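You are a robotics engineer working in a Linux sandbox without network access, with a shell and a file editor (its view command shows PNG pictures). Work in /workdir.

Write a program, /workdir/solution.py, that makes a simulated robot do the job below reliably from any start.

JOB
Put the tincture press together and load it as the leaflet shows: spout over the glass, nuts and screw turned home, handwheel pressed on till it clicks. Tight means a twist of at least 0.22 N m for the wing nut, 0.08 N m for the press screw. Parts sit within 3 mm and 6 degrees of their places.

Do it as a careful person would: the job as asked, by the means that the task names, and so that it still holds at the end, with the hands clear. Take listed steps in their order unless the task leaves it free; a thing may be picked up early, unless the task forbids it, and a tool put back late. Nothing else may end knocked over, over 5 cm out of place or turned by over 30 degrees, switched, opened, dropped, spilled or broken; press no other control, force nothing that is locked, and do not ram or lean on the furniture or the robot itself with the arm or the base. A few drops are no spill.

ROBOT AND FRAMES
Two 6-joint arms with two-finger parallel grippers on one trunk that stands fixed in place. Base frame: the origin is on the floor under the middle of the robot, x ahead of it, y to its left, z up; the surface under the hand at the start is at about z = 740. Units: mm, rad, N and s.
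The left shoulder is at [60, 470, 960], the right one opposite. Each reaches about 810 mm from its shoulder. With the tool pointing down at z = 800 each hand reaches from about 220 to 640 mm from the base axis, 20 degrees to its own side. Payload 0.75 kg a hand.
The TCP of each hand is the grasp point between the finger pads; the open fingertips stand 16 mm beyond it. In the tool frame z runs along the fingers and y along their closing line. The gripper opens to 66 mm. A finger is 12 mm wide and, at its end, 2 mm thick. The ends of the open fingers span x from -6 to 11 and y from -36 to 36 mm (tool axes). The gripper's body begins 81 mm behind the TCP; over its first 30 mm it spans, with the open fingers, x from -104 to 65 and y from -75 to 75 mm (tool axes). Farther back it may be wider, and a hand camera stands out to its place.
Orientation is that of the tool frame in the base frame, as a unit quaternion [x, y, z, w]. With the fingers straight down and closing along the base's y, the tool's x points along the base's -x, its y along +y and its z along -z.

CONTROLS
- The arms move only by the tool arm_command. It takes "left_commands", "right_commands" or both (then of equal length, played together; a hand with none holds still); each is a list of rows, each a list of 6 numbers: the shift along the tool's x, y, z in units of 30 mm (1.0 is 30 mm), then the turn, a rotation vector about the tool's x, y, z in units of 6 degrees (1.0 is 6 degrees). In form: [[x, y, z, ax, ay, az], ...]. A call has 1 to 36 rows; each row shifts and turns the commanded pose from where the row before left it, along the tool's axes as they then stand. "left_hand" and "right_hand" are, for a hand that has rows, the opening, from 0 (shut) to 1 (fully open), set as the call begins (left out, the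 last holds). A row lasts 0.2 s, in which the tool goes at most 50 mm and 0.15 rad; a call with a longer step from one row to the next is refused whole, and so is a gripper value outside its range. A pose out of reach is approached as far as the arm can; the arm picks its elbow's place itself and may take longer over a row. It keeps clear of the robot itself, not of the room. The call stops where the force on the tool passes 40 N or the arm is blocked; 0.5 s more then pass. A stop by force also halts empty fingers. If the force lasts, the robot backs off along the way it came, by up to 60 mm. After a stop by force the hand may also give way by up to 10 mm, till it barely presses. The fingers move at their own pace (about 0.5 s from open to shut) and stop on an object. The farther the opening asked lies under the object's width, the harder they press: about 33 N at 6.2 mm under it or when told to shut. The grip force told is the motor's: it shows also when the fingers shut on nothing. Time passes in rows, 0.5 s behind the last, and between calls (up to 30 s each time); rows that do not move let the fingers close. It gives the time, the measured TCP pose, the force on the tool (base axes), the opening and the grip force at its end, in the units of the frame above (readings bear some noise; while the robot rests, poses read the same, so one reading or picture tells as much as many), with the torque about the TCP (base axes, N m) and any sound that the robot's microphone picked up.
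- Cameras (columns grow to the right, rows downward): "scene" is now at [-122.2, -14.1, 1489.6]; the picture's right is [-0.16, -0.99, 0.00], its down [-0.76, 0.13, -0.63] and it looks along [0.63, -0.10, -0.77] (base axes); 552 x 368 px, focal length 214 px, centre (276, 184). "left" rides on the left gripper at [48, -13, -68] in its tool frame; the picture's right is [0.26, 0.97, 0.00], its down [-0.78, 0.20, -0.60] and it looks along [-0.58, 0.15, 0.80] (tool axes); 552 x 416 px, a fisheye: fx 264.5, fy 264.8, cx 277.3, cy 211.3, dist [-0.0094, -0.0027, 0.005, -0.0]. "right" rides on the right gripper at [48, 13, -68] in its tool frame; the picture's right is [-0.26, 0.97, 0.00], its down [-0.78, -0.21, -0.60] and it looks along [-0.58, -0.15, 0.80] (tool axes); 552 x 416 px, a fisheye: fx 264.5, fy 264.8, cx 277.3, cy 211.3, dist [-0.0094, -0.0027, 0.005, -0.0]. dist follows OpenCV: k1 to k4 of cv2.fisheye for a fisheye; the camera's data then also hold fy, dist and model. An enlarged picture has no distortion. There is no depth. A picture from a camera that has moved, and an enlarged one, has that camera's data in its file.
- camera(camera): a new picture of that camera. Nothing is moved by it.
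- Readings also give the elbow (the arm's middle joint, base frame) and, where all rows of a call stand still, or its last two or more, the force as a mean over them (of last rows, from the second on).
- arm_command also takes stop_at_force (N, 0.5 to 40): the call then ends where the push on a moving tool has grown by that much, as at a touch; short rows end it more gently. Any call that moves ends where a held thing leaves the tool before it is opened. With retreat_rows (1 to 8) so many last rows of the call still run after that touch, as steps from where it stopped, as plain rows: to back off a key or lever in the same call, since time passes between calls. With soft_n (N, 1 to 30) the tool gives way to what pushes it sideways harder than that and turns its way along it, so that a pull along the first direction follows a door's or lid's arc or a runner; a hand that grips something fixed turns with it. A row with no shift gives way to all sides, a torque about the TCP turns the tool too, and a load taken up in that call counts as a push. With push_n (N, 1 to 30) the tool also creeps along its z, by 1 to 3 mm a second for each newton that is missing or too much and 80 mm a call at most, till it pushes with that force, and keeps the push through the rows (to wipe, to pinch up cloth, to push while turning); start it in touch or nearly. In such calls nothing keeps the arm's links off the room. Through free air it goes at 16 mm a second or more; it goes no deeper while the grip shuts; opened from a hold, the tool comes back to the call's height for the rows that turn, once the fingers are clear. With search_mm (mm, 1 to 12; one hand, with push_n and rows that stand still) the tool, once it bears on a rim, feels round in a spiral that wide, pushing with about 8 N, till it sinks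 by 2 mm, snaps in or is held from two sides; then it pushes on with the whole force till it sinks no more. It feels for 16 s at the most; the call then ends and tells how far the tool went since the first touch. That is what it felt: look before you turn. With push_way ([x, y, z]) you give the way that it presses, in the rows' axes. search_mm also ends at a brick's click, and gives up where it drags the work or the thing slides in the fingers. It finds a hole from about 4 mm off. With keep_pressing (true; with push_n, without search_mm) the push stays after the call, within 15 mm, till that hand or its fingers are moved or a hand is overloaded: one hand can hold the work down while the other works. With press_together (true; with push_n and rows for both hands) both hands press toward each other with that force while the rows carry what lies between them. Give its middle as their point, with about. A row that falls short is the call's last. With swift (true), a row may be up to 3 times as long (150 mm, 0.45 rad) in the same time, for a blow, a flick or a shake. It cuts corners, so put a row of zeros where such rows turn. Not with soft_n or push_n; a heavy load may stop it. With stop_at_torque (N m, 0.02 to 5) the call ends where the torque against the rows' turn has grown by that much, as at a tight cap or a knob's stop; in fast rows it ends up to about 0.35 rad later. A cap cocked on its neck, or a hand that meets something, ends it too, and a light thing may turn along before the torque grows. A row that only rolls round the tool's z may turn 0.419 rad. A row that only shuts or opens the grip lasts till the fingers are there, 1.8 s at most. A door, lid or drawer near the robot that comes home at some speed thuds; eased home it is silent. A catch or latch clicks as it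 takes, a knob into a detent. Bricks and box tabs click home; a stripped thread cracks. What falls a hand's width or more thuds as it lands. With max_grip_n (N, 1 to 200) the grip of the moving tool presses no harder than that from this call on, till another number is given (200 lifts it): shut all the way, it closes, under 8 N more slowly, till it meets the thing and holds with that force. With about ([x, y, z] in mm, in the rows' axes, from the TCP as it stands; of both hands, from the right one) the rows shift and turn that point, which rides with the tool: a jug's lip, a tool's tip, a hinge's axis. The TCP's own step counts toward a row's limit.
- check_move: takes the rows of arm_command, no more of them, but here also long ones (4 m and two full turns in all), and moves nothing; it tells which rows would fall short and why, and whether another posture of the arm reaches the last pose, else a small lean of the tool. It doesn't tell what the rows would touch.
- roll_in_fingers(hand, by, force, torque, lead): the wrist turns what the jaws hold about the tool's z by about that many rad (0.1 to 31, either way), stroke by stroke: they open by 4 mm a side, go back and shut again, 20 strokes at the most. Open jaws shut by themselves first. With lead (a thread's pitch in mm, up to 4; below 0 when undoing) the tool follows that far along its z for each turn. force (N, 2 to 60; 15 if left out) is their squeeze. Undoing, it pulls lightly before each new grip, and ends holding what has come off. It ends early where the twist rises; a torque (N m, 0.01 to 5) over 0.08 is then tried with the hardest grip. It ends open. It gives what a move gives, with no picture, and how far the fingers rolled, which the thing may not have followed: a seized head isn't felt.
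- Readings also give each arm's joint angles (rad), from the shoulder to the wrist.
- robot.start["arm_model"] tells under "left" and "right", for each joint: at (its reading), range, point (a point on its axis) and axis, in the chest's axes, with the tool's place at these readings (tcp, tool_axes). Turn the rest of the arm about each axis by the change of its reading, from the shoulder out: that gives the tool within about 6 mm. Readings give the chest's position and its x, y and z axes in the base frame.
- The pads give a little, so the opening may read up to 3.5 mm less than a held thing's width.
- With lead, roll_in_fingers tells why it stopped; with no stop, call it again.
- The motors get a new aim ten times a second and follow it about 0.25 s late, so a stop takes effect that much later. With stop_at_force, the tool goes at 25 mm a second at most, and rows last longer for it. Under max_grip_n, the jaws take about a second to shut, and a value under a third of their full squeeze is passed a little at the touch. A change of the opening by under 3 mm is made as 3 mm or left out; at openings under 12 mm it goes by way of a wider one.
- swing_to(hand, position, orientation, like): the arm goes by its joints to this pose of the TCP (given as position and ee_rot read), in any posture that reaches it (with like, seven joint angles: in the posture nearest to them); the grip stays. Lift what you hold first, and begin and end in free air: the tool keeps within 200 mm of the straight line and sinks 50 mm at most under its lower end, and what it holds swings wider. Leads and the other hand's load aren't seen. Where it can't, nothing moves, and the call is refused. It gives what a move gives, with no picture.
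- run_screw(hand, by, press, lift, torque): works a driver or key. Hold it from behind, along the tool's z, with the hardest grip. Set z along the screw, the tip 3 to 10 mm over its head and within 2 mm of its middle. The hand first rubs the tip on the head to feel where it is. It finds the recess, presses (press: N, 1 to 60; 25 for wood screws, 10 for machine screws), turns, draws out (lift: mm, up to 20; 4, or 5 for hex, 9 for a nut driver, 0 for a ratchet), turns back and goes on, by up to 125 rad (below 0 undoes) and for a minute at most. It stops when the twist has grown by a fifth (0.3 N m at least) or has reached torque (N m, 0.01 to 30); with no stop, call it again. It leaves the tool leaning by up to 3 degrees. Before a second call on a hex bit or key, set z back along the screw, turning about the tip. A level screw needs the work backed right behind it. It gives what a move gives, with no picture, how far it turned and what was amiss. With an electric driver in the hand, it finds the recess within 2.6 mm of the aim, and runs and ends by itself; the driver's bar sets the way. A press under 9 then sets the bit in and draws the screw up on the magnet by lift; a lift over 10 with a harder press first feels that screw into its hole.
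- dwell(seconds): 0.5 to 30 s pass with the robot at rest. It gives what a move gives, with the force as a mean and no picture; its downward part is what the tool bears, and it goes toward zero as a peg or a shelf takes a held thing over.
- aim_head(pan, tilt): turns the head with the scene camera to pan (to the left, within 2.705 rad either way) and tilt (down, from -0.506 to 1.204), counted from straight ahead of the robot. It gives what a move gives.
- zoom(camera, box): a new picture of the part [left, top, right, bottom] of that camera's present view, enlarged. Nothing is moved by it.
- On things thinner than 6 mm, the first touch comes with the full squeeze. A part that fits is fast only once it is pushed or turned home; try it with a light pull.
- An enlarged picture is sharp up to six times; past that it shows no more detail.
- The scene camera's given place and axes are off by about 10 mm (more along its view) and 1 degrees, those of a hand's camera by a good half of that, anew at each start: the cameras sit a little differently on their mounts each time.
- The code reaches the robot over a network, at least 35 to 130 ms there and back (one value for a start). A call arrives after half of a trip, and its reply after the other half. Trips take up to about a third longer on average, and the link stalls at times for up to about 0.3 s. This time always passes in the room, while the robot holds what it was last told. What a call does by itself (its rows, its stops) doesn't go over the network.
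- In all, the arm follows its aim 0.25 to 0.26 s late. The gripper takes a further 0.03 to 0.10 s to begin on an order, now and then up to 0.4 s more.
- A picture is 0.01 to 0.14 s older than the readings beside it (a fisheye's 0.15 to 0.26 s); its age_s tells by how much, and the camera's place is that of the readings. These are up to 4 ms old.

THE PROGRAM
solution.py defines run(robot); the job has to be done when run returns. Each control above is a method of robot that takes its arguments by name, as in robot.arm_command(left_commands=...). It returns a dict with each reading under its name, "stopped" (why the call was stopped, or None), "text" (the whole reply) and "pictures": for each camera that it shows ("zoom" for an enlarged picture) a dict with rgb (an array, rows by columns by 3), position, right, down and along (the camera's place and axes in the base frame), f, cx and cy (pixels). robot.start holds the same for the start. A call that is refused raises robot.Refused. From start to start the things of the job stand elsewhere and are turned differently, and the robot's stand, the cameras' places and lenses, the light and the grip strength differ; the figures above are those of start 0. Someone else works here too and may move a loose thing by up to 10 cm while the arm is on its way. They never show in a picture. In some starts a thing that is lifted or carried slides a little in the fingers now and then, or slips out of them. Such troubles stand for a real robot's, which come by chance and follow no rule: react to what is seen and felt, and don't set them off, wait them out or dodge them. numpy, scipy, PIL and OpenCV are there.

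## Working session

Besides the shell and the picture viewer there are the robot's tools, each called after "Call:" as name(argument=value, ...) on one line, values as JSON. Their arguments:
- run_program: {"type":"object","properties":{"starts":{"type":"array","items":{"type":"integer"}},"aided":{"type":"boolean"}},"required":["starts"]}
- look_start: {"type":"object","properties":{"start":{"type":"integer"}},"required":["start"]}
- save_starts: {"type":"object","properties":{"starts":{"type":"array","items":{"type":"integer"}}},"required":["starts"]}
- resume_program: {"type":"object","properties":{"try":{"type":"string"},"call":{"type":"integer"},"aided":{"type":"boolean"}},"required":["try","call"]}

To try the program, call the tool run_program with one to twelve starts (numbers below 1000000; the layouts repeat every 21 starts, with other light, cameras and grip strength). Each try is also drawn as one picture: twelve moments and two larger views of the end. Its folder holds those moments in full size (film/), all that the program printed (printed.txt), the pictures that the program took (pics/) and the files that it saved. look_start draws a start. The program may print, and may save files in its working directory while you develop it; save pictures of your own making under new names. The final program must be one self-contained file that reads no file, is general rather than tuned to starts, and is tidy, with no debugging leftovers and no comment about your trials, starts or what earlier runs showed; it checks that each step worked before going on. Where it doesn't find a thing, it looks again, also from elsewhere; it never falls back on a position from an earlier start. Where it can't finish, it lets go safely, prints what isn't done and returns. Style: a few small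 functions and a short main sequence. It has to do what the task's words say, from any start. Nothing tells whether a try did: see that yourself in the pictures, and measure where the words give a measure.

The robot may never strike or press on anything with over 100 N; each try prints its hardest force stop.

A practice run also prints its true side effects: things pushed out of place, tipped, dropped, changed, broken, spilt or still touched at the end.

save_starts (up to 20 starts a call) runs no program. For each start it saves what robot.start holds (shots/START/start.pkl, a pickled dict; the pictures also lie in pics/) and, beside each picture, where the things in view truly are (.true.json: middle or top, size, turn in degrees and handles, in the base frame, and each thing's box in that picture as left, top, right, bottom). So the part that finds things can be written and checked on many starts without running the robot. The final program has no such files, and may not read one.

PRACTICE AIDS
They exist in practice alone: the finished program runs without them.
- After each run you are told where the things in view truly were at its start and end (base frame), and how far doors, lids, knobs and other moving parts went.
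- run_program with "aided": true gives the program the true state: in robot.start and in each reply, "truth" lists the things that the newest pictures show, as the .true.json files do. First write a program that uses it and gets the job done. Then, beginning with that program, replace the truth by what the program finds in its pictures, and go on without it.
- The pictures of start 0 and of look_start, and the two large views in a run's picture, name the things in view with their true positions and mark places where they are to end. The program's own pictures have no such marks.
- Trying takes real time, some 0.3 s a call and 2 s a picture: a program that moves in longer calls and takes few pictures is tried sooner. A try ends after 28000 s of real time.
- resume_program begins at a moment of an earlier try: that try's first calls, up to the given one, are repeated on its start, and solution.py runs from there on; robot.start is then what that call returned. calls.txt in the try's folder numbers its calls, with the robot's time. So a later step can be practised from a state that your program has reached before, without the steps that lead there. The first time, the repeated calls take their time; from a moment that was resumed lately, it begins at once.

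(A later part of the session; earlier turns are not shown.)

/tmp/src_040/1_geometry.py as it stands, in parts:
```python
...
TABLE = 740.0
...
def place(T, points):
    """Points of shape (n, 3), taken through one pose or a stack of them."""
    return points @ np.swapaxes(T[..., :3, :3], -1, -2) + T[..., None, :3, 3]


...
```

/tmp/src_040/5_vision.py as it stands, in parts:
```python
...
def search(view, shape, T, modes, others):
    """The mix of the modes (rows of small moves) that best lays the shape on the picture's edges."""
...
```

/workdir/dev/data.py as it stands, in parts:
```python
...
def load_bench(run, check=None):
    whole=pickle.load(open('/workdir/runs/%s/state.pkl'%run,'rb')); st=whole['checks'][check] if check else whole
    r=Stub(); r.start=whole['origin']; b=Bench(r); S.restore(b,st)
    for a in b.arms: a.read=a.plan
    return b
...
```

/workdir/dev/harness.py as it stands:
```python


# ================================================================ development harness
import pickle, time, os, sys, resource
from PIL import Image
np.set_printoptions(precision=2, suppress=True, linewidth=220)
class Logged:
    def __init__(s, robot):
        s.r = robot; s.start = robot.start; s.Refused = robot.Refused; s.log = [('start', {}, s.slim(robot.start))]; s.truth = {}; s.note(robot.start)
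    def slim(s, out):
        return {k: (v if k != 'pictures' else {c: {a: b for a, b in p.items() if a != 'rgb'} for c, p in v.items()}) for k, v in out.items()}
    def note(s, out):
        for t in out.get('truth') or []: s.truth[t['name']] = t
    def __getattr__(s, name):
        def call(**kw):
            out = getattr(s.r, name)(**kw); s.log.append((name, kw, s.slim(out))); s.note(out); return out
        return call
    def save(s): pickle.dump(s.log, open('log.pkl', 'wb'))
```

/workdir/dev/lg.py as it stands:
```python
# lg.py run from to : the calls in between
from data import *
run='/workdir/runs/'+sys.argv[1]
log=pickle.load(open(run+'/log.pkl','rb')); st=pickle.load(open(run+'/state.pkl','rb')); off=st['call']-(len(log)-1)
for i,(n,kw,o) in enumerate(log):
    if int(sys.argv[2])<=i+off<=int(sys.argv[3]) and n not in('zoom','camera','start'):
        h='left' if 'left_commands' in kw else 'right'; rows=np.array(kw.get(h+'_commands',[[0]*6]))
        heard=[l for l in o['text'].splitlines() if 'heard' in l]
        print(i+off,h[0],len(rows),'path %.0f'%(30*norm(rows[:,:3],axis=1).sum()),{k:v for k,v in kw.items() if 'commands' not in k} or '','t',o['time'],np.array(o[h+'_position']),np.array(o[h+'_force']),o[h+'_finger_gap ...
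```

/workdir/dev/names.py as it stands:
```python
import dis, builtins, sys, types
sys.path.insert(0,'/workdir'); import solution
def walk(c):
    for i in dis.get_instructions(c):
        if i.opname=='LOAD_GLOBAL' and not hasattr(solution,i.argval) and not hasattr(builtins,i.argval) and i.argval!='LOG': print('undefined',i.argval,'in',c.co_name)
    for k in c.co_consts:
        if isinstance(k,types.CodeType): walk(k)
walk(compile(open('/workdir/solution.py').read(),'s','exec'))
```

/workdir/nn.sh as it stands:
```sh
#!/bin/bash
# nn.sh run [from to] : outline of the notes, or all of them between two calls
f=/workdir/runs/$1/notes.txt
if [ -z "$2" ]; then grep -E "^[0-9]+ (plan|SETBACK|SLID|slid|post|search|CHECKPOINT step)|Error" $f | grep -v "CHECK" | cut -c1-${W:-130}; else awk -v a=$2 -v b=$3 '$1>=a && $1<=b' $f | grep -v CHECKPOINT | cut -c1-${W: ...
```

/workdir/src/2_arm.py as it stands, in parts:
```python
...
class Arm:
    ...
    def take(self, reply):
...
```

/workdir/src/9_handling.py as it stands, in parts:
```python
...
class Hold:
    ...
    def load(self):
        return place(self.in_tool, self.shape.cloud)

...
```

```bash
cd /workdir; python3 - <<'E'
import pickle,glob,re
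for d in sorted(glob.glob('runs/0[234]*_start*')):
    try: L=pickle.load(open(d+'/log.pkl','rb')); N=open(d+'/notes.txt').read().splitlines(); off=pickle.load(open(d+'/state.pkl','rb'))['call']-(len(L)-1)
    except Exception: continue
    for i,(n,kw,o) in enumerate(L):
        t=o.get('text','')
        if 'left the tool' in t or 'thud' in t:
            c=i+off; h='left' if 'left_commands' in kw else 'right'
            plan=[l for l in N if re.match(r'\d+ plan',l) and int(l.split()[0])<=c][-1:]
            print(d[5:],c,'left' if 'left the tool' in t else '', 'thud' if 'thud' in t else '',o[h+'_position'],len(kw.get(h+'_commands',[])),(o['stopped'] or '')[:18],plan[0][:40] if plan else '',plan[0][-9:] if plan else '')
E
```

```text
030_start0 391 left  [312.0, -214.6, 944.0] 12 stopped in row 5 ( 380 plan crossbar right [ 313.3 -210.4]  tilt 0.02
031_start13 474  thud [376.6, 127.4, 1013.5] 13  406 plan bundle left [439.2 302.9] goal  tilt 0.01
031_start2 319  thud [319.9, 70.4, 912.6] 3  285 plan bundle left [405.7 421.1] goal  tilt 0.00
033_start2 143 left  [535.3, -225.0, 763.2] 5 stopped in row 5 ( 128 plan wing nut right [439.3 -94.4] go tilt 0.85
033_start20 142 left  [350.4, -209.9, 804.9] 21 stopped in row 1 ( 133 plan wing nut right [ 364.9 -234.4]  tilt 0.85
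033_start20 665 left  [408.2, -343.3, 857.1] 24 stopped in row 19  653 plan wing nut right [ 348.7 -284.2]  tilt 0.70
033_start3 513 left  [267.0, -6.4, 956.1] 4 stopped in row 3 ( 421 plan wing nut right [ 241.5 -166. ]  tilt 0.00
035_start21 97 left  [333.1, -145.0, 775.5] 3 stopped in row 3 ( 90 plan crossbar left [ 334.6 -155.1] go tilt 0.55
035_start21 118 left  [330.1, -153.7, 794.9] 10 stopped in row 6 ( 107 plan crossbar left [ 334.6 -164.7] g tilt 0.70
035_start26 424  thud [327.8, -458.3, 757.4] 3  418 plan wing nut right [ 310.5 -464. ]  tilt 0.70
035_start26 425  thud [324.0, -456.0, 801.4] 9  418 plan wing nut right [ 310.5 -464. ]  tilt 0.70
035_start27 618 left  [236.0, 70.0, 952.7] 4 stopped in row 3 ( 530 plan wing nut right [ 331.3 -178.8]  tilt 0.20
035_start34 587 left  [420.7, 162.8, 823.4] 21 stopped in row 9 ( 576 plan bundle left [438.7 304.9]  [324 tilt 0.00
035_start34 722 left  [611.0, 95.5, 834.3] 16 stopped in row 4 ( 711 plan crossbar left [641.3 120.1]  [3 tilt 0.55
036_start21 108 left  [258.4, -118.1, 765.8] 6 stopped in row 6 (  
036_start21 144 left  [277.8, -276.9, 758.3] 3 stopped in row 3 (  
036_start22 282 left  [459.2, -324.5, 806.3] 10 stopped in row 10   
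036_start22 486 left  [284.5, -269.2, 792.0] 8 stopped in row 7 ( 407 plan wing nut right [ 307.6 -148.4]  tilt 0.72
036_start22 528 left  [287.3, -266.3, 787.0] 9 stopped in row 5 ( 501 plan wing nut right [ 312.8 -246.4]  tilt 0.39
036_start27 163 left  [353.5, 242.8, 756.3] 6 stopped in row 6 ( 125 plan wing nut left [230.  216.2] goa tilt 0.30
036_start27 323 left  [374.5, 225.3, 763.3] 5 stopped in row 5 ( 229 plan wing nut left [365.5  -7.9] goa tilt 0.87
036_start28 152  thud [294.0, -235.2, 803.9] 3   
036_start28 153  thud [292.9, -235.7, 852.5] 7   
036_start30 95 left  [396.2, -236.9, 757.8] 3 stopped in row 3 (  
036_start34 103 left  [333.2, -208.5, 795.5] 10 stopped in row 8 (  
040_start42 150 left  [326.5, -314.5, 765.1] 6 stopped in row 6 ( 135 plan wing nut right [449.7 -97.6] go tilt 0.85
040_start46 207 left  [460.4, -206.8, 764.0] 6 stopped in row 6 ( 191 plan wing nut right [285.9 -73. ] go tilt 0.20
040_start49 160 left  [328.2, -31.3, 768.9] 10 stopped in row 4 ( 148 plan wing nut left [352.9 -38.9] goa tilt 0.65
040_start49 218 left  [318.8, 4.5, 765.5] 6 stopped in row 6 ( 203 plan wing nut right [368.5 -59.2]  [ tilt 0.65
040_start52 278 left  [287.0, -410.3, 762.1] 6 stopped in row 6 ( 264 plan wing nut right [ 373.8 -209.1]  tilt 0.65
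040_start52 314 left  [392.2, -304.6, 878.8] 7 stopped in row 6 ( 264 plan wing nut right [ 373.8 -209.1]  tilt 0.65
040_start53 942  thud [344.4, -115.3, 1003.3] 3  908 plan handwheel right [ 313.3 -271.1] tilt 0.00
040_start58 150 left thud [652.4, -200.6, 1001.2] 25 stopped in row 8 ( 141 plan crossbar right [ 686.4 -188.7]  tilt 0.55
040_start59 212 left  [469.9, 308.9, 758.4] 6 stopped in row 6 ( 196 plan wing nut left [265.3  30.2] goa tilt 0.65
040_start59 448 left  [503.4, -33.6, 807.0] 10 stopped in row 10  435 plan crossbar left [506.3 -33.8] goa tilt 0.60
```

```bash
cd /workdir; ./nn.sh 040_start44 | awk '$1<380' | cut -c1-150; ./nn.sh 040_start42 100 215 | cut -c1-130 | grep -v measure
```

```text
72 slide 245 ('l', '37+7', [-192.0, 37.0]) ('r', '52+11', [-138.0, -67.0]) [363.7  36. ] turn -12 short -9
72 plan glass left [358.3  18.4] goal [334. 216. 740.] cost 0+0+7 tilt 0.00
92 plan plate left [412.8 185.4] goal [518. 340. 740.] cost 0+0+0 tilt 0.00
110 plan wing nut right [ 361. -126.] goal [ 420.  -146.   741.7] cost 17+19+17 tilt 0.71
114 SETBACK the wing nut is not where it was
127 slide 197 ('l', '37+7', [-192.0, 37.0]) ('r', '52+13', [-138.0, -67.0]) [363.7  36. ] turn -12 short -9
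127 plan wing nut right [ 406.3 -165. ]  [ 350.9 -127.9  748.5] cost 13+13+63 tilt 0.19
147 plan wing nut right [ 352.9 -126.4] goal [ 360.  -220.   741.7] cost 16+18+4 tilt 0.65
167 plan wing nut right [ 295.7 -148.5] goal [ 382.  -114.   743.3] cost 15+22+19 tilt 0.54
175 SETBACK the fingers did not get round the wing nut
180 slide 197 ('l', '37+7', [-192.0, 37.0]) ('r', '52+13', [-138.0, -67.0]) [363.7  36. ] turn -12 short -9
180 plan wing nut right [ 294.9 -150.2] goal [ 350.  -136.   744.4] cost 21+28+18 tilt 0.10
211 post 13.6
230 slid 196.0 of 195.0 13.6 [18.8 -8.5 -6.5] [24.3 13.1  2.5] None
235 SLID [ -1.1 -19.1  -0.3   0.2  -0.2  13.1] short 70 margin 68.0
235 slide 165 ('r', '67+15', [-165.0, -93.0]) [360.8  36.9] turn -60 short -11
246 post 13.6
255 slid 54.0 of 189.0 13.6 [-4.2 -5.   1.9] [0. 0. 0.] stopped in row 6 (right hand): the arm was blocked; the commanded pose is 
261 SLID [ 32.6 -80.4  -0.4   0.2   0.1  39.4] short 82 margin 52.0
261 slide 158 ('r', '52+9', [-131.0, -43.0]) [368.1  34.5] turn -45 short -6
271 post 13.6
280 slid 50.0 of 138.0 13.9 [-2.9 -5.6 -3.1] [0. 0. 0.] stopped in row 7 (right hand): the arm was blocked; the commanded pose is 
286 SLID [ 15.7 -55.4   0.3   0.2   0.1  26.2] short 36 margin 48.0
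286 slide 165 ('r', '34+10', [-91.0, -90.0]) [373.9 -47.9] turn -31 short -10
286 plan wing nut right [ 350.3 -133.5] goal [ 544. -294.  740.] cost 2+0+11 tilt 0.00
314 post 13.6
327 slid 127.0 of 128.0 13.6 [14.9 13.7 -7.6] [10.5  2.2 -1.1] None
332 SLID [ -4.6 -15.9   0.3   0.    0.  -11.5] short 11 margin 26.0
332 slide 124 ('l', '31+7', [-45.0, 14.0]) [364.6 -35.8] turn 15 short -9
341 post 13.6
348 slid 44.0 of 48.0 13.6 [12.4 -2.7 -3.7] [26.  15.5 -1.1] None
353 SLID [ 6.9 -7.2  0.3  0.1  0.  -0.3] short 1 margin 30.0
353 slide 116 ('r', '26+7', [-2.0, -17.0]) [369.1 -45.9] turn 0 short -15
362 post 13.6
367 slid 15.0 of 17.0 13.9 [ 9.1 21.6 -4.9] [-3.7 11.9  0.6] None
372 SLID [ 0.1 -5.4  0.1 -0.  -0.  -6.5] short -9 margin 22.0
372 SETBACK the base does not come within reach
102 at [-0.6 -0.1  1.2 -0.1 -0.2 -0. ] [1.  0.2 2. ]
105 hand crossbar 0.90 gap 29.4 [-0.   0.1 -1.7 -0.3  0.5 -0. ]
107 hand crossbar 0.89 gap 29.4 [-0.1  0.2 -1.6 -0.7  0.3 -0. ]
113 plan wing nut right [ 450.7 -101.2] goal [ 570.  -276.   744.4] cost 22+25+1 tilt 0.71
119 at [ 3.5 -3.2 -4.5  0.5  0.2 -0.1] [-8.2 -9.4 14.1]
119 SETBACK the fingers did not get round the wing nut
124 slide 174 ('l', '40+21', [-220.0, 45.0]) ('r', '41+7', [-176.0, -65.0]) [338. -50.] turn -12 short -26
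124 slide 172 ('l', '46+18', [-220.0, 25.0]) ('r', '41+7', [-181.0, -51.0]) [335.  -48.4] turn -10 short -30
124 plan wing nut right [449.5 -99. ] goal [ 298.  -194.   741.7] cost 16+19+22 tilt 0.65
130 at [-4.1 -1.5 -6.5  0.  -0.3  0.2] [ -9.2 -11.7  11.5]
130 SETBACK the fingers did not get round the wing nut
135 slide 174 ('l', '40+21', [-220.0, 45.0]) ('r', '41+7', [-176.0, -65.0]) [338. -50.] turn -12 short -26
135 slide 172 ('l', '46+18', [-220.0, 25.0]) ('r', '41+7', [-181.0, -51.0]) [335.  -48.4] turn -10 short -30
135 plan wing nut right [449.7 -97.6] goal [ 312. -312.  740.] cost 29+28+6 tilt 0.85
142 at [ 0.4  0.5 -0.5 -0.1  0.   0.1] [-3.3 -5.9  5.2]
145 hand wing nut 0.74 gap 38.4 [ 0.1  0.2 -0.1  0.1  0.8  0.2]
147 hand wing nut 0.76 gap 38.4 [-0.1  0.2 -0.   0.3  1.2  0.4]
154 plan wing nut left [379.1 -20. ] goal [346.  164.  741.7] cost 17+18+3 tilt 0.71
164 at [-5.5 -0.3 -5.3 -0.1 -0.2  0.2] [-7.8 10.7 12.2]
164 SETBACK the fingers did not get round the wing nut
169 slide 149 ('l', '40+21', [-220.0, 45.0]) ('r', '41+7', [-176.0, -65.0]) [338. -50.] turn -12 short -26
169 slide 147 ('l', '46+18', [-220.0, 25.0]) ('r', '41+7', [-181.0, -51.0]) [335.  -48.4] turn -10 short -30
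169 plan wing nut left [380.3 -19.1] goal [310.  180.  743.3] cost 12+24+3 tilt 0.30
177 at [-1.2  1.3  1.  -0.1 -0.2 -0.2] [-2.3  3.9  2.4]
179 SETBACK the wing nut is not in the hand as it should be
186 slide 149 ('l', '40+21', [-220.0, 45.0]) ('r', '41+7', [-176.0, -65.0]) [338. -50.] turn -12 short -26
186 slide 147 ('l', '46+18', [-220.0, 25.0]) ('r', '41+7', [-181.0, -51.0]) [335.  -48.4] turn -10 short -30
186 plan wing nut left [373.9 -19.5] goal [340.  164.  744.4] cost 21+27+3 tilt 0.43
192 at [-1.9  0.2 -3.   0.1  0.1  0.1] [-1.8  2.5  8.8]
192 SETBACK the fingers did not get round the wing nut
197 slide 149 ('l', '40+21', [-220.0, 45.0]) ('r', '41+7', [-176.0, -65.0]) [338. -50.] turn -12 short -26
197 slide 147 ('l', '46+18', [-220.0, 25.0]) ('r', '41+7', [-181.0, -51.0]) [335.  -48.4] turn -10 short -30
197 plan wing nut left [372.5 -19. ] goal [540.  196.  744.4] cost 25+27+3 tilt 0.20
203 at [-1.2  0.4  1.1  0.1  0.2 -0.3] [0.1 1.  2.5]
206 hand wing nut 0.93 gap 37.8 [ 2.4 -0.  -0.4  1.1  0.  -0.2]
208 hand wing nut 0.94 gap 37.8 [ 2.4 -0.  -0.3  1.1  0.  -0.2]
```

```bash
cd /workdir/dev; cat > t53.py <<'E'
from data import *
import re
rows=[]
for d in sorted(glob.glob('/workdir/runs/040_start*')+glob.glob('/workdir/runs/036_start*')):
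    run=os.path.basename(d); L=pickle.load(open(d+'/log.pkl','rb')); N=open(d+'/notes.txt').read().splitlines()
    b=load_bench(run)
    for k,l in enumerate(N):
        if re.match(r'\d+ at ',l) and 'wing nut' in N[k-1]:
            c=int(l.split()[0]); n,kw,o=L[c]; a=b.arms['right_commands' in kw]; a.take(o); T=a.tool
            if T[2,3]>800: continue
            v=np.array(re.findall(r'-?\d+\.\d*',l),float); short=(T[:3,:3]@v[:3])[2]
            tips=np.array([(x,y*(a.gap/2+.7),15.7) for x in(-.7,9.5) for y in(-1,1)]); z=place(T,tips)[:,2].min()-TABLE
            if a.gap>48: rows.append((T[2,0],T[2,1],z,short,a.force[2],int(run.split('start')[1]),c,'SETBACK' in N[k+1]))
rows=np.array(sorted(rows)); 
for lo,hi in((-1,-.5),(-.5,-.3),(-.3,0),(0,.3),(.3,.5),(.5,1)):
    r=rows[(rows[:,0]>=lo)&(rows[:,0]<hi)]
    print(lo,hi,len(r),'tip z',np.sort(r[:,2]).round(0),'\n   short+force',np.sort(r[:,3]+r[:,4]).round(0))
print(rows[rows[:,7]>0])
E
python3 t53.py
```

```text
-1 -0.5 28 tip z [-2. -2. -2. -1. -1. -1. -0. -0. -0. -0. -0.  0.  0.  0.  0.  0.  0.  0.  0.  1.  1.  1.  1.  1.  1.  1.  3.  6.] 
   short+force [ 2.  3.  3.  3.  3.  3.  4.  4.  5.  5.  5.  5.  6.  6.  6.  6.  8.  8.  8.  9.  9. 11. 13. 13. 15. 19. 19. 30.]
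-0.5 -0.3 16 tip z [-2. -2. -2. -1. -1. -0. -0. -0.  0.  0.  1.  1.  1.  1.  2.  9.] 
   short+force [ 2.  2.  3.  3.  4.  7.  7.  7.  7.  8.  8. 10. 11. 13. 25. 30.]
-0.3 0 29 tip z [-1. -1. -1. -0. -0.  0.  0.  0.  0.  0.  1.  2.  2.  5.  5.  7.  7.  7.  7.  7.  7.  8.  8.  8.  8.  8.  8.  8.  9.] 
   short+force [ 0.  1.  1.  1.  2.  2.  2.  2.  2.  2.  2.  2.  3.  3.  3.  3.  3.  3.  3.  3.  5.  5.  6.  7.  9.  9. 10. 12. 12.]
0 0.3 29 tip z [-1. -1. -0. -0. -0.  0.  0.  0.  0.  0.  0.  0.  0.  1.  1.  1.  1.  1.  1.  2.  2.  4.  5.  6.  7.  7.  8. 11. 21.] 
   short+force [-1.  1.  1.  1.  2.  2.  2.  2.  3.  3.  3.  3.  4.  5.  5.  6.  6.  6.  6.  7.  7.  7.  8.  9.  9. 11. 13. 13. 19.]
0.3 0.5 20 tip z [0. 0. 0. 1. 1. 1. 1. 1. 1. 1. 1. 2. 2. 3. 3. 5. 9. 9. 9. 9.] 
   short+force [-0.  2.  2.  2.  2.  2.  3.  3.  3.  4.  5.  7.  7.  7.  7.  9. 10. 10. 11. 12.]
0.5 1 11 tip z [ 1.  1.  1.  1.  1.  2.  2.  2.  5. 10. 10.] 
   short+force [ 1.  2.  2.  3.  3.  3.  4.  5.  6.  7. 21.]
[[ -0.65  -0.    -0.42   2.23  10.3   23.   378.     1.  ]
 [ -0.64   0.     0.56   3.45   9.1   27.   449.     1.  ]
 [ -0.64   0.    -0.27   2.29  12.4   23.   305.     1.  ]
 [ -0.61   0.     0.23  -0.06   3.1   49.   158.     1.  ]
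 [ -0.58   0.3   -0.09   7.61  22.6   47.   159.     1.  ]
 [ -0.58  -0.31   0.66   7.75  11.5   42.   130.     1.  ]
 [ -0.58  -0.3   -0.34   7.29  12.2   42.   164.     1.  ]
 [ -0.44   0.     0.61   2.73   9.8   27.   539.     1.  ]
 [ -0.43   0.3   -0.04   7.75  22.    44.   175.     1.  ]
 [ -0.42   0.31   0.73   8.08  17.1   59.   152.     1.  ]
 [ -0.28   0.3    0.43   3.32   8.8   42.   192.     1.  ]
 [ -0.15   0.01   0.13   1.85  10.5   27.   460.     1.  ]
 [  0.14   0.     0.75   1.74  11.2   27.    97.     1.  ]
 [  0.27   0.31   2.47   3.76   9.5   52.   215.     1.  ]
 [  0.29  -0.28  21.18  22.08  -3.5   49.   185.     1.  ]
 [  0.29   0.     4.35  -1.31   2.4   42.   177.     1.  ]
 [  0.44  -0.01   0.63   1.62   9.9   23.   408.     1.  ]
 [  0.58  -0.31   1.68   6.41  14.1   42.   119.     1.  ]]
```

```bash
cd /workdir; ./nn.sh 040_start53 815 1012 | sed 's/  */ /g' | cut -c1-120 | grep -v -E "^[0-9]+ (depth|off)"; echo; ./nn.sh 040_start52 950 975 | sed 's/  */ /g' | cut -c1-120
```

```text
816 hand handwheel 0.81 gap 56.9 [ 0.8 -0.1 -0.3 0. -0.1 0.4]
818 hand handwheel 0.81 gap 56.9 [ 1. -0.1 -0.6 0.1 0.2 0.7]
819 measure base right 0.85 [ 0. 0.5 -0.2 -0.2 -0. -0.1] 
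822 hand handwheel 0.76 gap 56.9 [ 0.8 -0.1 -0.3 -0.1 -0.5 0.4]
823 measure base right 0.80 [ 0. -0. -0.1 -0. -0. -0. ] 
825 search [-1.6 -6.2 7.6] [ 2.4 4.6 11.6] : [-2.3, -5.4, -0.1]
827 search [ -1. -13.7 0.4] [0.7 0.3 2.5] : [-0.6, -11.8, -7.8]
831 measure base right 0.80 [0.3 1.1 0.4 0.3 0.2 0.4] 
832 measure handwheel right 0.26 [ 3.5 -6.9 -1.4 -0.1 -0. -10.8] 
832 SETBACK the handwheel is not where it was
836 measure base right 0.88 [-0.8 -1.4 -0.4 -0.1 0. -0.3] 
837 measure handwheel right 0.25 [ 10.9 -11.6 2.2 0. -0. -7.5] 
839 measure base right 0.82 [ 0.3 -0.2 0.7 -0.1 -0.1 -0.2] 
840 measure handwheel right 0.19 [14.1 -6.8 1.1 0. -0.1 -1.6] 
843 measure base right 0.87 [ 0.1 0.3 -0.4 0. -0.1 -0. ] 
844 measure handwheel right 0.20 [ 12. -10.2 2. 0. -0. -8.4] 
852 measure handwheel right 0.55 [-2.5 -1.8 -3.2 -0. -0. 8.7] 
854 measure handwheel right 0.15 [-4.6 20.6 0.5 -0. 0. -5.8] 
875 measure handwheel right 0.60 [-0.9 -1.1 -4.8 -0. 0.1 8.5] 
875 measure handwheel right 0.63 [-0.1 -0.1 -1.4 0. 0.1 -0.1] 
877 measure base right 0.88 [-0.6 -2.3 1.9 -0.1 0.1 0.1] 
878 measure press screw right 0.83 [ 0.4 0.6 -0.9 0. -0.2 61.3] [82.1 82.1 73.3 71.7 71.4]
878 measure press screw right 0.82 [ 0.1 -0.1 -0.2 -0.1 -0.1 -0.1] 
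878 SITS handwheel [141.4 244.4 0.2 22.1] -248.4
878 plan handwheel right [ 314.6 -271.5] goal [ 371.8 -141.3 984.7] cost 4+5+0 tilt 0.20
881 measure handwheel right 0.62 [ 0.1 2.1 -3.2 -0.3 0. -0.1] 
884 measure handwheel right 0.60 [ 0. 0.3 -0.2 -0.1 -0.1 0.3] 
885 at [ 0.3 -1. -2.4 0.1 0.2 0.1] [ 2.2 -1.2 10. ]
885 SETBACK the fingers did not get round the handwheel
893 measure base left 0.81 [ 0.1 2.2 -2.5 0.1 -0. 0.1] 
894 measure press screw left 0.75 [ 0.3 0.5 2.3 0.1 0.1 -0.4] [74.5 74.3 64.5 63.6 60.4]
894 measure press screw left 0.75 [-0.2 0.1 0.2 0.1 0.1 -0. ] 
894 SITS handwheel [139.3 245.6 0.4 21.7] -249.6
894 plan handwheel right [ 312.4 -270.5] goal [ 370.9 -142.8 982.3] cost 7+2+0 tilt 0.01
897 measure handwheel right 0.67 [-0.2 -1. 0.6 0.1 -0. -0. ] 
899 measure handwheel right 0.67 [-0.1 -0.1 -0.1 0.1 -0. -0. ] 
900 at [ 0.4 -0.3 -2.1 -0.1 0.2 -0.2] [-0.9 -1.2 10. ]
900 SETBACK the fingers did not get round the handwheel
907 measure base right 0.82 [ 0.6 -0.4 1.2 0. -0. -0.1] 
908 measure press screw right 0.80 [ -0.7 0.5 -0.1 -0.2 -0.2 179.9] [79.8 79.8 70.8 70.8 69.7]
908 measure press screw right 0.82 [-0.2 -0.2 -0. -0.1 0.1 0.1] 
908 SITS handwheel [140. 246.3 0.3 21.5] -250.3
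908 plan handwheel right [ 313.3 -271.1] goal [ 370.8 -142.1 983.5] cost 8+2+0 tilt 0.00
910 measure handwheel right 0.66 [ 0.1 0.2 0.1 0.1 0.4 -0.2] 
912 measure handwheel right 0.64 [ 0.1 -0.3 0.4 0. 0.2 -0.1] 
913 at [-0.6 0.6 -2.1 -0.3 -0.2 -0. ] [-1.5 -3.3 6.2]
916 hand handwheel 0.52 gap 56.9 [ 1. 0. -0.2 -0.6 -0.7 -0.4]
918 hand handwheel 0.55 gap 56.9 [ 0.8 -0.2 0.3 -0.8 0. -0.1]
919 measure base right 0.76 [-0.3 0.7 -1.3 0. 0.1 0.1] 
922 hand handwheel 0.59 gap 56.9 [ 0.8 -0.2 0.1 -0.9 0.2 -0.1]
923 measure base right 0.75 [ 0.3 -0.3 0. 0. 0. -0.1] 
928 measure base right 0.77 [-0.6 -0.1 0.2 0. 0. 0.1] 
929 measure handwheel right 0.58 [-1.3 0.3 -2. 0. 0. 0.3] 
929 SITS handwheel [ 1.8 -4.9 0.5 0.5] 0.9
929 SITS handwheel [ 1.8 -4.9 0.5 0.5] 0.9
931 measure handwheel right 0.72 [ 0.2 0.2 -0.2 0. -0.2 0.2] 
935 press 18 [-0.5 6.8 5.5] roll -0.017 aim -0.020 [ 5.4 5.9 15.7] tq 0.06 gap 0.0 t 2205.6 
936 press 24 [-20.2 20.1 -14.3] roll -0.017 aim -0.020 [-3.2 5.6 8.5] tq 0.03 gap 0.0 t 2207.1 
937 press 30 [-23.8 24.1 -26.7] roll -0.017 aim -0.020 [-4.9 7.8 22.2] tq -0.07 gap 0.0 t 2208.8 
938 press 30 [-29.8 27. -43.3] roll -0.017 aim -0.020 [-10.5 6.9 23.2] tq -0.14 gap 0.0 t 2210.4 
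942 SETBACK the handwheel does not click
949 measure base right 0.93 [ 0. -0.6 0.8 -0.1 -0.2 -0.1] 
950 measure press screw right 0.56 [ 0.9 0.9 -0.1 0.1 -0. 0.3] [56. 44. 40. 40. 28.]
950 measure press screw right 0.56 [ 0.1 0.2 -0. 0.1 -0. -0.2] 
950 SITS handwheel [ 1.7 -4.7 0.6 0.6] 0.7
950 SITS handwheel [ 1.7 -4.7 0.6 0.6] 0.7
952 measure handwheel right 0.15 [ 5.4 3.8 -6.5 0.1 -0. 4.6] 
952 SETBACK the handwheel is not where it was
957 measure base left 0.88 [-0.5 -0.2 -0.5 -0.2 0.1 0.2] 
958 measure handwheel left 0.11 [ 0.6 4.6 1.4 -0. 0. -6.6] 
961 measure base right 0.82 [ 1. 1.9 -0.4 0.3 -0. -0.2] 
962 measure handwheel right 0.26 [ 1.1 -8.8 -0.8 0. -0. 10.8] 
965 measure base left 0.86 [-0.4 -1.7 0.9 -0.3 -0.1 0.1] 
966 measure handwheel left 0.20 [-4.8 5.5 -0.2 -0. 0.1 10.7] 
975 measure handwheel right 0.82 [-0.3 -1. -1.1 -0.1 0. 8.9] 
975 measure handwheel right 0.84 [-0. -0. 0. -0.2 0.1 0. ] 
977 measure base right 0.86 [ 0.2 0.4 0.2 0.2 0. -0.1] 
978 measure press screw right 0.82 [-1.7 0.3 0.7 0. 0.4 0.3] [82.5 79.8 61.4 61.4 55.3]
978 measure press screw right 0.84 [-0.4 0.2 -0.4 0.1 0.2 -0.1] 
978 SITS handwheel [190.2 238.8 0.2 41. ] -242.8
978 plan handwheel right [ 352.4 -333. ] goal [ 371.2 -142.1 983.5] cost 6+5+0 tilt 0.01
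980 measure handwheel right 0.84 [ 0.3 -0.7 0.3 0.2 -0.1 -0.2] 
982 measure handwheel right 0.85 [-0.1 -0.1 -0.3 0.2 -0.1 -0. ] 
983 at [ 0.4 -0.2 -0.6 0.1 -0.1 -0. ] [-0.5 0.4 2.2]
986 hand handwheel 0.89 gap 56.9 [-0.5 -0.1 -0. -0.1 -0.6 0. ]
989 hand handwheel 0.78 gap 56.9 [-0.4 -0. -0.4 -0.1 -0.6 0.1]
990 measure base right 0.86 [-0.2 0.7 -0.5 0.1 0.1 0.1] 
992 hand handwheel 0.82 gap 56.9 [-0.3 -0. -0.5 -0. -0.7 0. ]
993 measure base right 0.85 [ 0.1 0.1 -0.4 0. -0.1 -0. ] 
995 search [-1. 0.2 1.1] [0.4 1. 3.1] : [-1.0, -1.0, -6.8]
999 measure base right 0.86 [ 0.1 -1.1 1.3 -0.4 0. -0.1] 
1000 measure handwheel right 0.77 [-0. 1.1 -1.8 -0.1 0.2 0.2] 
1000 SITS handwheel [ 0.1 -3.3 0.2 0.2] -0.7
1000 SITS handwheel [ 0.1 -3.3 0.2 0.2] -0.7
1002 measure handwheel right 0.81 [-0. 0.1 -0.7 -0. 0.2 0.1] 
1006 press 18 [ 0.1 -0.2 0.9] roll -2.632 aim -2.635 [ 0.3 -1.8 18.1] tq 0.01 gap 0.0 t 2352.2 
1007 press 24 [-0.1 -0.5 0.2] roll -2.632 aim -2.635 [-0.9 -2.8 27.4] tq 0.06 gap 0.0 t 2353.8 heard: snap
1011 SITS handwheel [ 0.2 -1.3 0.2 0.3] -1.3
1011 SITS handwheel [ 0.2 -1.3 0.2 0.3] -1.3

950 measure press screw right 0.90 [ -0.5 0.2 -1.2 -0.2 0.1 -177.9] [86.7 83.8 76. 75. 74.3]
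950 SITS press screw [ 0.6 -1.2 0.4 0. ] -1.2
950 SITS press screw [ 0.6 -1.2 0.4 0. ] -1.2
952 measure base right 0.85 [-0.6 -0.6 -0.3 -0.2 0.1 -0.1] 
953 measure press screw right 0.83 [ 0. -0.4 -1.4 0. 0.1 -178.9] [79.6 78.7 66.7 66.7 63.9]
953 measure press screw right 0.83 [ 0. -0.1 -0.3 -0.1 -0. 0.2] 
953 SITS handwheel [284.3 236.9 0.2 10.8] -240.9
953 plan handwheel right [219.7 -22.1] goal [ 422.7 -221.5 982.6] cost 7+2+0 tilt 0.20
956 measure handwheel right 0.84 [ 2.4 2.2 2. 0.1 0. -0.3] 
961 measure handwheel right 0.77 [-0.3 -0.1 0.2 -0.1 0. -0.1] 
962 at [ -0.7 -0.6 -19. 0.1 0.1 0.4] [ 0.4 -1.8 2.1]
962 SETBACK the fingers did not get round the handwheel
969 measure base right 0.85 [ 1.5 1.2 -0.1 0.2 -0.2 -0.1] 
970 measure press screw right 0.81 [ -0.4 -0.4 0.5 -0.2 -0.1 179.1] [78.1 78.1 71.8 71.8 70.9]
970 measure press screw right 0.81 [-0.4 -0.2 0.1 -0.1 0.2 0.1] 
970 SITS handwheel [288.7 233.6 0.4 10.2] -237.6
970 plan handwheel right [218.3 -19.5] goal [ 422.7 -222.4 982.6] cost 9+2+0 tilt 0.20
973 measure handwheel right 0.82 [ 0.4 -0.1 -0.8 0.1 -0. 0.2] 
```

```bash
cd /workdir; for d in runs/040_start* runs/035_start*; do awk -v d=${d##*start} '/press screw on/{f=1} f && /measure press screw/ && /\] \[/{print d, $0}' $d/notes.txt; done | sed 's/  */ /g; s/measure press screw//' | awk -F'[][]' '{n=split($2,a," "); print $1, a[n], "|", $4}' | cut -c1-80
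```

```text
42 856  right 0.90  2.2 | 90.4 89.4 73.1 73.1 72.1
42 859  right 0.84  -180. | 82.6 80.7 69.7 69.1 68.2
44 975  right 0.85  2.6 | 83.8 81.9 69.5 69.5 69.5
44 978  right 0.77  2. | 74.8 67. 66. 65.4 65.1
46 823  left 0.79  1.6 | 79. 78.1 65.1 64.2 62.9
46 826  left 0.73  0.3 | 73.4 71.3 62.5 61.1 60.7
47 809  right 0.84  -177.4 | 81.9 81. 70.5 68.6 67.6
47 812  right 0.85  -0.2 | 85.1 84.3 75.2 74.3 73. 
49 980  left 0.85  1.6 | 83.2 81.7 72.3 71.6 70.6
49 983  left 0.79  179.1 | 78. 77.1 67.9 67. 66.1
52 950  right 0.90  -177.9 | 86.7 83.8 76. 75. 74.3
52 953  right 0.83  -178.9 | 79.6 78.7 66.7 66.7 63.9
52 970  right 0.81  179.1 | 78.1 78.1 71.8 71.8 70.9
53 804  right 0.84  2.8 | 84.1 74.1 73.1 73.1 73.1
53 807  right 0.69  119.1 | 68.1 67.9 67.3 66.7 66.7
53 878  right 0.83  61.3 | 82.1 82.1 73.3 71.7 71.4
53 894  left 0.75  -0.4 | 74.5 74.3 64.5 63.6 60.4
53 908  right 0.80  179.9 | 79.8 79.8 70.8 70.8 69.7
53 950  right 0.56  0.3 | 56. 44. 40. 40. 28.
53 978  right 0.82  0.3 | 82.5 79.8 61.4 61.4 55.3
54 882  right 0.92  -177.9 | 90.5 90.5 79. 79. 77.1
54 885  right 0.85  1. | 84.1 82.4 70.1 68.5 68.5
59 837  left 0.91  2.3 | 91.3 91.3 78.1 77.9 77.1
59 840  left 0.87  -0.6 | 85.7 85. 76.8 76.8 76.1
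22 708  left 0.93  0. | 92.6 91.7 78. 77.7 77.7
24 766  left 0.90  0.4 | 90.2 89.3 78. 76.1 76.1
27 728  left 0.81  0.4 | 81.5 80.6 71. 70.3 70.3
28 945  right 0.80  0.1 | 79.6 78.9 72. 71. 70.6
30 815  right 0.64  -0.2 | 58.4 55.2 50. 46. 43. 
34 1056  right 0.79  179.8 | 78.8 77.9 61.9 61.1 61.1
```

```bash
cd /workdir; ./nn.sh 040_start59 435 468 | sed 's/  */ /g' | cut -c1-120; cd dev; python3 lg.py 040_start59 443 449 | cut -c1-150; python3 lg.py 035_start34 718 722 | cut -c1-150;  python3 lg.py 035_start34 583 587 | cut -c1-150; cd ..; cat runs/040_*/notes.txt | grep -E "^[0-9]+ hand " | python3 -c "
import sys,re,numpy as np
from collections import defaultdict
D=defaultdict(list)
for l in sys.stdin:
    name=re.search(r'hand (\D+) ',l).group(1); v=np.array(re.findall(r'-?\d+\.\d*',l.split('[')[1]),float); D[name].append(v)
for k,v in D.items():
    v=np.abs(np.array(v)); print(k,len(v),np.percentile(v,90,axis=0).round(1),v.max(0))"
```

```text
435 measure plate left 0.92 [ 1.3 0.2 -0. 0.1 -0.1 0. ] 
435 SITS plate [ 0.9 -0.2 0.3 0. ] -0.2
435 SITS plate [ 0.9 -0.2 0.3 0. ] -0.2
435 SITS crossbar [204.3 171. 0.2 58.5] -175.0
435 plan crossbar left [506.3 -33.8] goal [340.5 85. 915.1] cost 23+7+0 tilt 0.60
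438 measure crossbar left 0.91 [-0.5 1.8 -0.6 0.1 -0.1 -0.1] 
442 measure crossbar left 0.94 [-0.4 -1.5 0.7 -0.2 0.1 0. ] 
445 measure crossbar left 0.94 [ 0.1 -0. 0.1 -0. -0. -0.1] 
446 at [-0.9 0. 0.1 0.1 -0.1 -0. ] [-9. 8.4 3.7]
448 SETBACK the crossbar is not in the hand as it should be
456 measure crossbar right 0.78 [-1.1 -0.9 0.3 0.1 0.1 -1.3] 
456 measure crossbar right 0.78 [-0. 0. 0. 0.2 0.1 0. ] 
456 SITS crossbar [196.9 170.6 0.3 60. ] -174.6
456 plan crossbar left [500.5 -29.2] goal [340.5 85. 915.1] cost 39+7+0 tilt 0.60
460 measure crossbar left 0.92 [-0.3 -0.1 -3. -0.2 -0.3 0.2] 
463 measure crossbar left 0.89 [-0.2 -0. 2.3 0. 0.2 -0.2] 
464 at [-0.6 -1.1 0. 0.1 0. -0.4] [-8. 7.6 3.1]
467 hand crossbar 0.90 gap 29.5 [ 0.4 0.3 0.8 -0. -0.1 0.1]
443 l 10 path 39  t 1008.6 [506.6 -32.7 788.7] [-8.6  8.4  2.7] 53.9  
444 l 10 path 42  t 1011.2 [507.2 -33.9 789.3] [-10.1   8.9   2.2] 53.9  
446 l 5 path 25  t 1013.0 [507.4 -34.4 764.8] [-9.   8.4  3.7] 53.9  
447 l 3 path 0 {'max_grip_n': 200, 'left_hand': 0.0} t 1014.4 [508.7 -35.7 765.8] [-4.4  5.2  2.3] 29.7  
448 l 10 path 58  t 1017.4 [503.4 -33.6 807. ] [ 4.1 -3.8 -0.9] 0.0  stopped in row 10 (left hand): the held thing left the tool; the commanded pose i
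449 l 4 path 0  t 1018.8 [503.4 -33.5 806.9] [ 3.6 -4.2  0.7] 0.0  
718 l 4 path 11  t 1802.6 [637.8 110.1 780.7] [-4.6  3.3  3.1] 46.4  
719 l 3 path 0 {'max_grip_n': 200, 'left_hand': 0.0} t 1804.0 [638.6 109.2 780.9] [ 3.5 -1.7  2.8] 21.8  
720 l 10 path 64  t 1806.7 [634.4 112.  814.1] [ 3.4 -0.4 -6. ] 21.8  
722 l 16 path 377  t 1809.3 [611.   95.5 834.3] [-7.8  7.2  0.4] 0.0  stopped in row 4 (left hand): the held thing left the tool; the commanded pose i
583 l 5 path 22  t 1494.3 [444.2 295.4 779. ] [ 1.5 -0.3  1.6] 66.0  
584 l 3 path 0 {'max_grip_n': 5, 'left_hand': 0.0} t 1496.6 [443.2 295.3 777.7] [ 2.5 -1.7  3.9] 53.2  
585 l 10 path 60  t 1499.2 [443.3 295.5 822.6] [-1.   0.2 -5.1] 53.2  
587 l 21 path 346  t 1502.7 [420.7 162.8 823.4] [ 0.5 -0.9  0.3] 31.8  stopped in row 9 (left hand): the held thing left the tool; the commanded pose 
pan 48 [3.  0.6 1.9 0.8 1.1 5.8] [3.8 0.8 3.4 1.7 2.8 8.4]
crossbar 50 [1.9 0.3 2.2 0.7 0.7 0.3] [2.9 0.4 3.1 2.7 0.8 6.5]
wing nut 105 [2.2 0.9 2.3 4.5 1.5 1.4] [ 3.4  3.   3.8 15.1  5.4 10.9]
glass 43 [2.  0.4 3.2 0.5 1.2 0.4] [4.2 0.4 6.1 1.  2.6 0.7]
disc 39 [1.2 0.4 1.9 0.3 0.4 0.5] [1.7 0.6 2.1 0.4 0.8 1. ]
sleeve 43 [1.7 1.2 2.6 2.6 1.8 0.6] [ 2.1  1.6 10.9  3.4  8.1  1.4]
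bundle 28 [2.2 0.6 1.  0.4 0.3 0.1] [3.1 0.8 2.5 0.6 0.5 0.4]
plate 40 [2.5 0.4 5.9 0.3 0.6 0.5] [ 3.3  0.6 10.3  0.9  2.8  0.8]
press screw 27 [2.1 0.5 2.6 1.  0.7 0.7] [2.6 0.6 3.6 1.2 1.  0.8]
handwheel 34 [1.9 0.5 2.3 0.9 0.7 0.5] [2.8 0.6 3.1 1.5 1.2 0.7]
```

```bash
cd /workdir; f(){ ./nn.sh $1 $2 $3 | sed 's/  */ /g; s/measure/m/' | cut -c1-105 | uniq; echo; }; f 040_start53 232 256; f 040_start53 325 392 | grep -v "m base"; f 040_start46 150 180; f 040_start54 205 222
```

```text
233 hand pan 0.61 gap 3.3 [ 1.8 0.4 1.6 0.7 -0.4 0.7]
235 hand pan 0.71 gap 3.3 [1.7 0.1 3.2 1.1 0.7 1.2]
236 m base left 0.65 [-0.3 -0.2 -0.5 0. 0.1 0.1] 
236 off [ 5.4 -1. 4.5 -1.7 -2. -0.9]
239 hand pan 0.63 gap 3.3 [ 2.2 -0.4 3.4 0.7 0.4 0.4]
240 m base left 0.68 [-0.2 0.2 -0.2 -0. 0.1 0.2] 
240 off [0.5 1.1 0.3 0.2 0. 0.5]
241 depth -2.5 [ 0.6 -3.7 5.8] [0.1 1.2 0.8]
242 search [ 1.2 -1.9 -2.2] [ 6.9 -9. 3.9] : [0.0, 1.4, -2.9]
246 m base left 0.90 [ 0.4 -0.6 0.4 -0.1 -0. -0.4] 
247 m pan left 0.62 [-0.2 -0.2 0.3 0. -0. 0.1] 
247 SITS pan [ 1.7 -2. 3.2 2. ] -2.0
250 m base right 0.83 [ 1.2 1.3 -0.6 -0. -0.3 -0.1] 
251 m pan right 0.95 [ 0.9 -0.7 2.5 -0.1 -0.1 0.8] 
251 m pan right 0.95 [ 0. -0. 0.1 -0.1 -0.1 0. ] 
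251 SITS pan [0.9 0.5 2.9 1.3] 0.5
251 SETBACK the pan did not go into its place
256 SITS pan [0.9 0.5 2.9 1.3] 0.5

328 hand sleeve 0.56 gap 4.2 [-1.2 -1.3 -2.7 -1. 2.6 -0.6]
329 off [ 0.2 2.7 2. 1.9 -0.4 0.5]
334 hand sleeve 0.57 gap 4.1 [-1. -1.3 -2.9 -0.5 4.3 -0.5]
335 off [-0.1 2.1 0.5 1.6 0. 0.2]
336 depth 3.6 [ 0.7 2.3 12.5] [-3.4 -5.5 16.8]
337 search [ 4.3 4.4 12.1] [0.8 6.5 7.4] : [4.3, 2.1, 0.1]
338 depth 1.1 [ 4.6 1.5 12.6] [-3.4 1.8 24. ]
339 search [ 6.4 6.9 13. ] [-2.6 -7.6 6.4] : [2.2, 5.1, 0.2]
340 depth 2.0 [ 2.4 5.8 10.1] [-1.1 -4.3 22.4]
341 search [ 5.8 10.4 11.7] [-2.1 3.7 10.1] : [3.0, 3.9, 0.7]
342 depth 0.7 [ 2. 3. 11.2] [ 0.4 5.3 15.3]
343 search [ 4.6 -6.9 11.7] [3. 5.6 6.9] : [2.3, -9.2, 1.0]
343 SETBACK the sleeve does not go down
345 hand sleeve 0.75 gap 2.8 [-1.1 -0.6 -5.3 -0.4 8.1 -0.6]
354 m sleeve right 1.00 [ 0.9 0.6 -1.8 -0.5 -0.1 0. ] 
359 SITS sleeve [250.7 57.8 0.6 0. ] -61.8
359 plan sleeve right [348. 105.7] goal [ 371.1 -143.7 799.8] cost 7+12+0 tilt 0.49
362 m sleeve right 0.93 [-0.2 -0.2 -1. -0.1 0. 0. ] 
367 m sleeve right 0.79 [ 0.1 0.2 0.6 -0. -0. -0. ] 
368 at [ 1.7 -0.5 -0.2 -0. 0.4 -0.2] [0.6 1. 2.7]
371 hand sleeve 0.73 gap 4.6 [-2. -1.2 -1.9 -0.8 -0.7 -0.2]
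373 hand sleeve 0.70 gap 4.6 [-2.1 -1.1 -1.7 -0.7 -1.4 -0.3]
374 off [-1.5 -2.1 14.8 -1. 0.2 -0.5]
379 hand sleeve 0.65 gap 4.6 [-2.1 -1.2 -2. -0.5 -1.2 -0.4]
380 off [-0.6 0.3 0.7 0.3 0. 0.1]
381 depth 3.7 [0.3 1.2 4.7] [1.9 0.9 2.1]
382 depth -2.5 [0.8 1.4 2. ] [1.6 0.4 7. ]
387 m sleeve right 0.28 [ 1.8 -0.1 -10.6 -0.1 0.2 -0. ] 
387 SETBACK the sleeve is not where it was

150 m wing nut left 0.79 [ 1.2 0.3 0.2 0.3 -0.1 -0.2] 
153 m wing nut left 0.81 [ 0.3 -0.1 0. 0.3 -0.4 0.1] 
154 at [-0.5 1.4 -0.9 -0.4 0.1 -0.1] [-3.9 3.9 3.1]
157 hand wing nut 0.74 gap 38.5 [ 0.9 -0.2 0.1 -0. -1. 0.1]
159 hand wing nut 0.75 gap 38.5 [ 0.8 -0.2 0.1 -0.2 -0.6 0. ]
165 m wing nut left 0.53 [ 0.5 -0.8 0.4 -0.6 17.7 177.4] [49. 47.5 45.9 42.6 32.3]
165 SETBACK the wing nut is not where it was
172 m wing nut left 0.67 [ 0.6 -0.5 1.7 -0.4 17.7 176.2] [67. 66.5 66.5 65.4 64.8]
172 m wing nut left 0.69 [ 0. -0.1 1.2 -0.1 -0. 0.1] 
172 slide 160 ('l', '48+17', [-259.0, 107.0]) ('l', '31+7', [20.0, -40.0]) [352.7 99.7] turn -70 short -2
172 slide 158 ('l', '48+17', [-259.0, 107.0]) [346.3 124.1] turn -85 short -11
172 plan wing nut left [241.4 15.9] [314.9 68.2 748.5] cost 10+9+63 tilt 0.10
176 m wing nut left 0.19 [-11.6 7.8 26.3 0.1 14.9 3.9] 
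176 SETBACK the wing nut is not where it was

206 hand disc 0.90 gap 56.1 [-1.7 0.2 -0.9 0.2 -0.2 0.3]
212 m disc left 0.87 [ 0.6 1.3 -0.5 0.1 -0.1 0. ] 
212 plan sleeve right [338.8 151.1] goal [ 318. -362. 740.] cost 15+6+1 tilt 0.50
216 m sleeve right 0.16 [ 0.7 -3.7 -7. 0.1 0.2 0. ] 
216 SETBACK the sleeve is not where it was
```

```bash
cd /workdir; ls; wc -l src/*.py solution.py; cat build.sh
```

```text
build.sh
dev
mont.py
nn.sh
pics
runs
shots
solution.py
src
start0
    85 src/1_geometry.py
   194 src/2_arm.py
    24 src/3_camera.py
   245 src/4_shapes.py
   154 src/5_vision.py
    87 src/6_room.py
    96 src/7_finding.py
   255 src/8_bench.py
   247 src/9_handling.py
    87 src/9r_clearing.py
   172 src/9s_base.py
    89 src/9t_threads.py
    81 src/9z_main.py
  1891 solution.py
  3707 total
#!/bin/bash
# build.sh [dev files...] : joins the modules (and any development tail) into solution.py
cd /workdir; cat src/*.py > solution.py
if [ $# -gt 0 ]; then cat dev/harness.py >> solution.py; for f in "$@"; do cat dev/$f >> solution.py; done; fi
python3 -c "import solution" && wc -l solution.py
python3 dev/names.py
```

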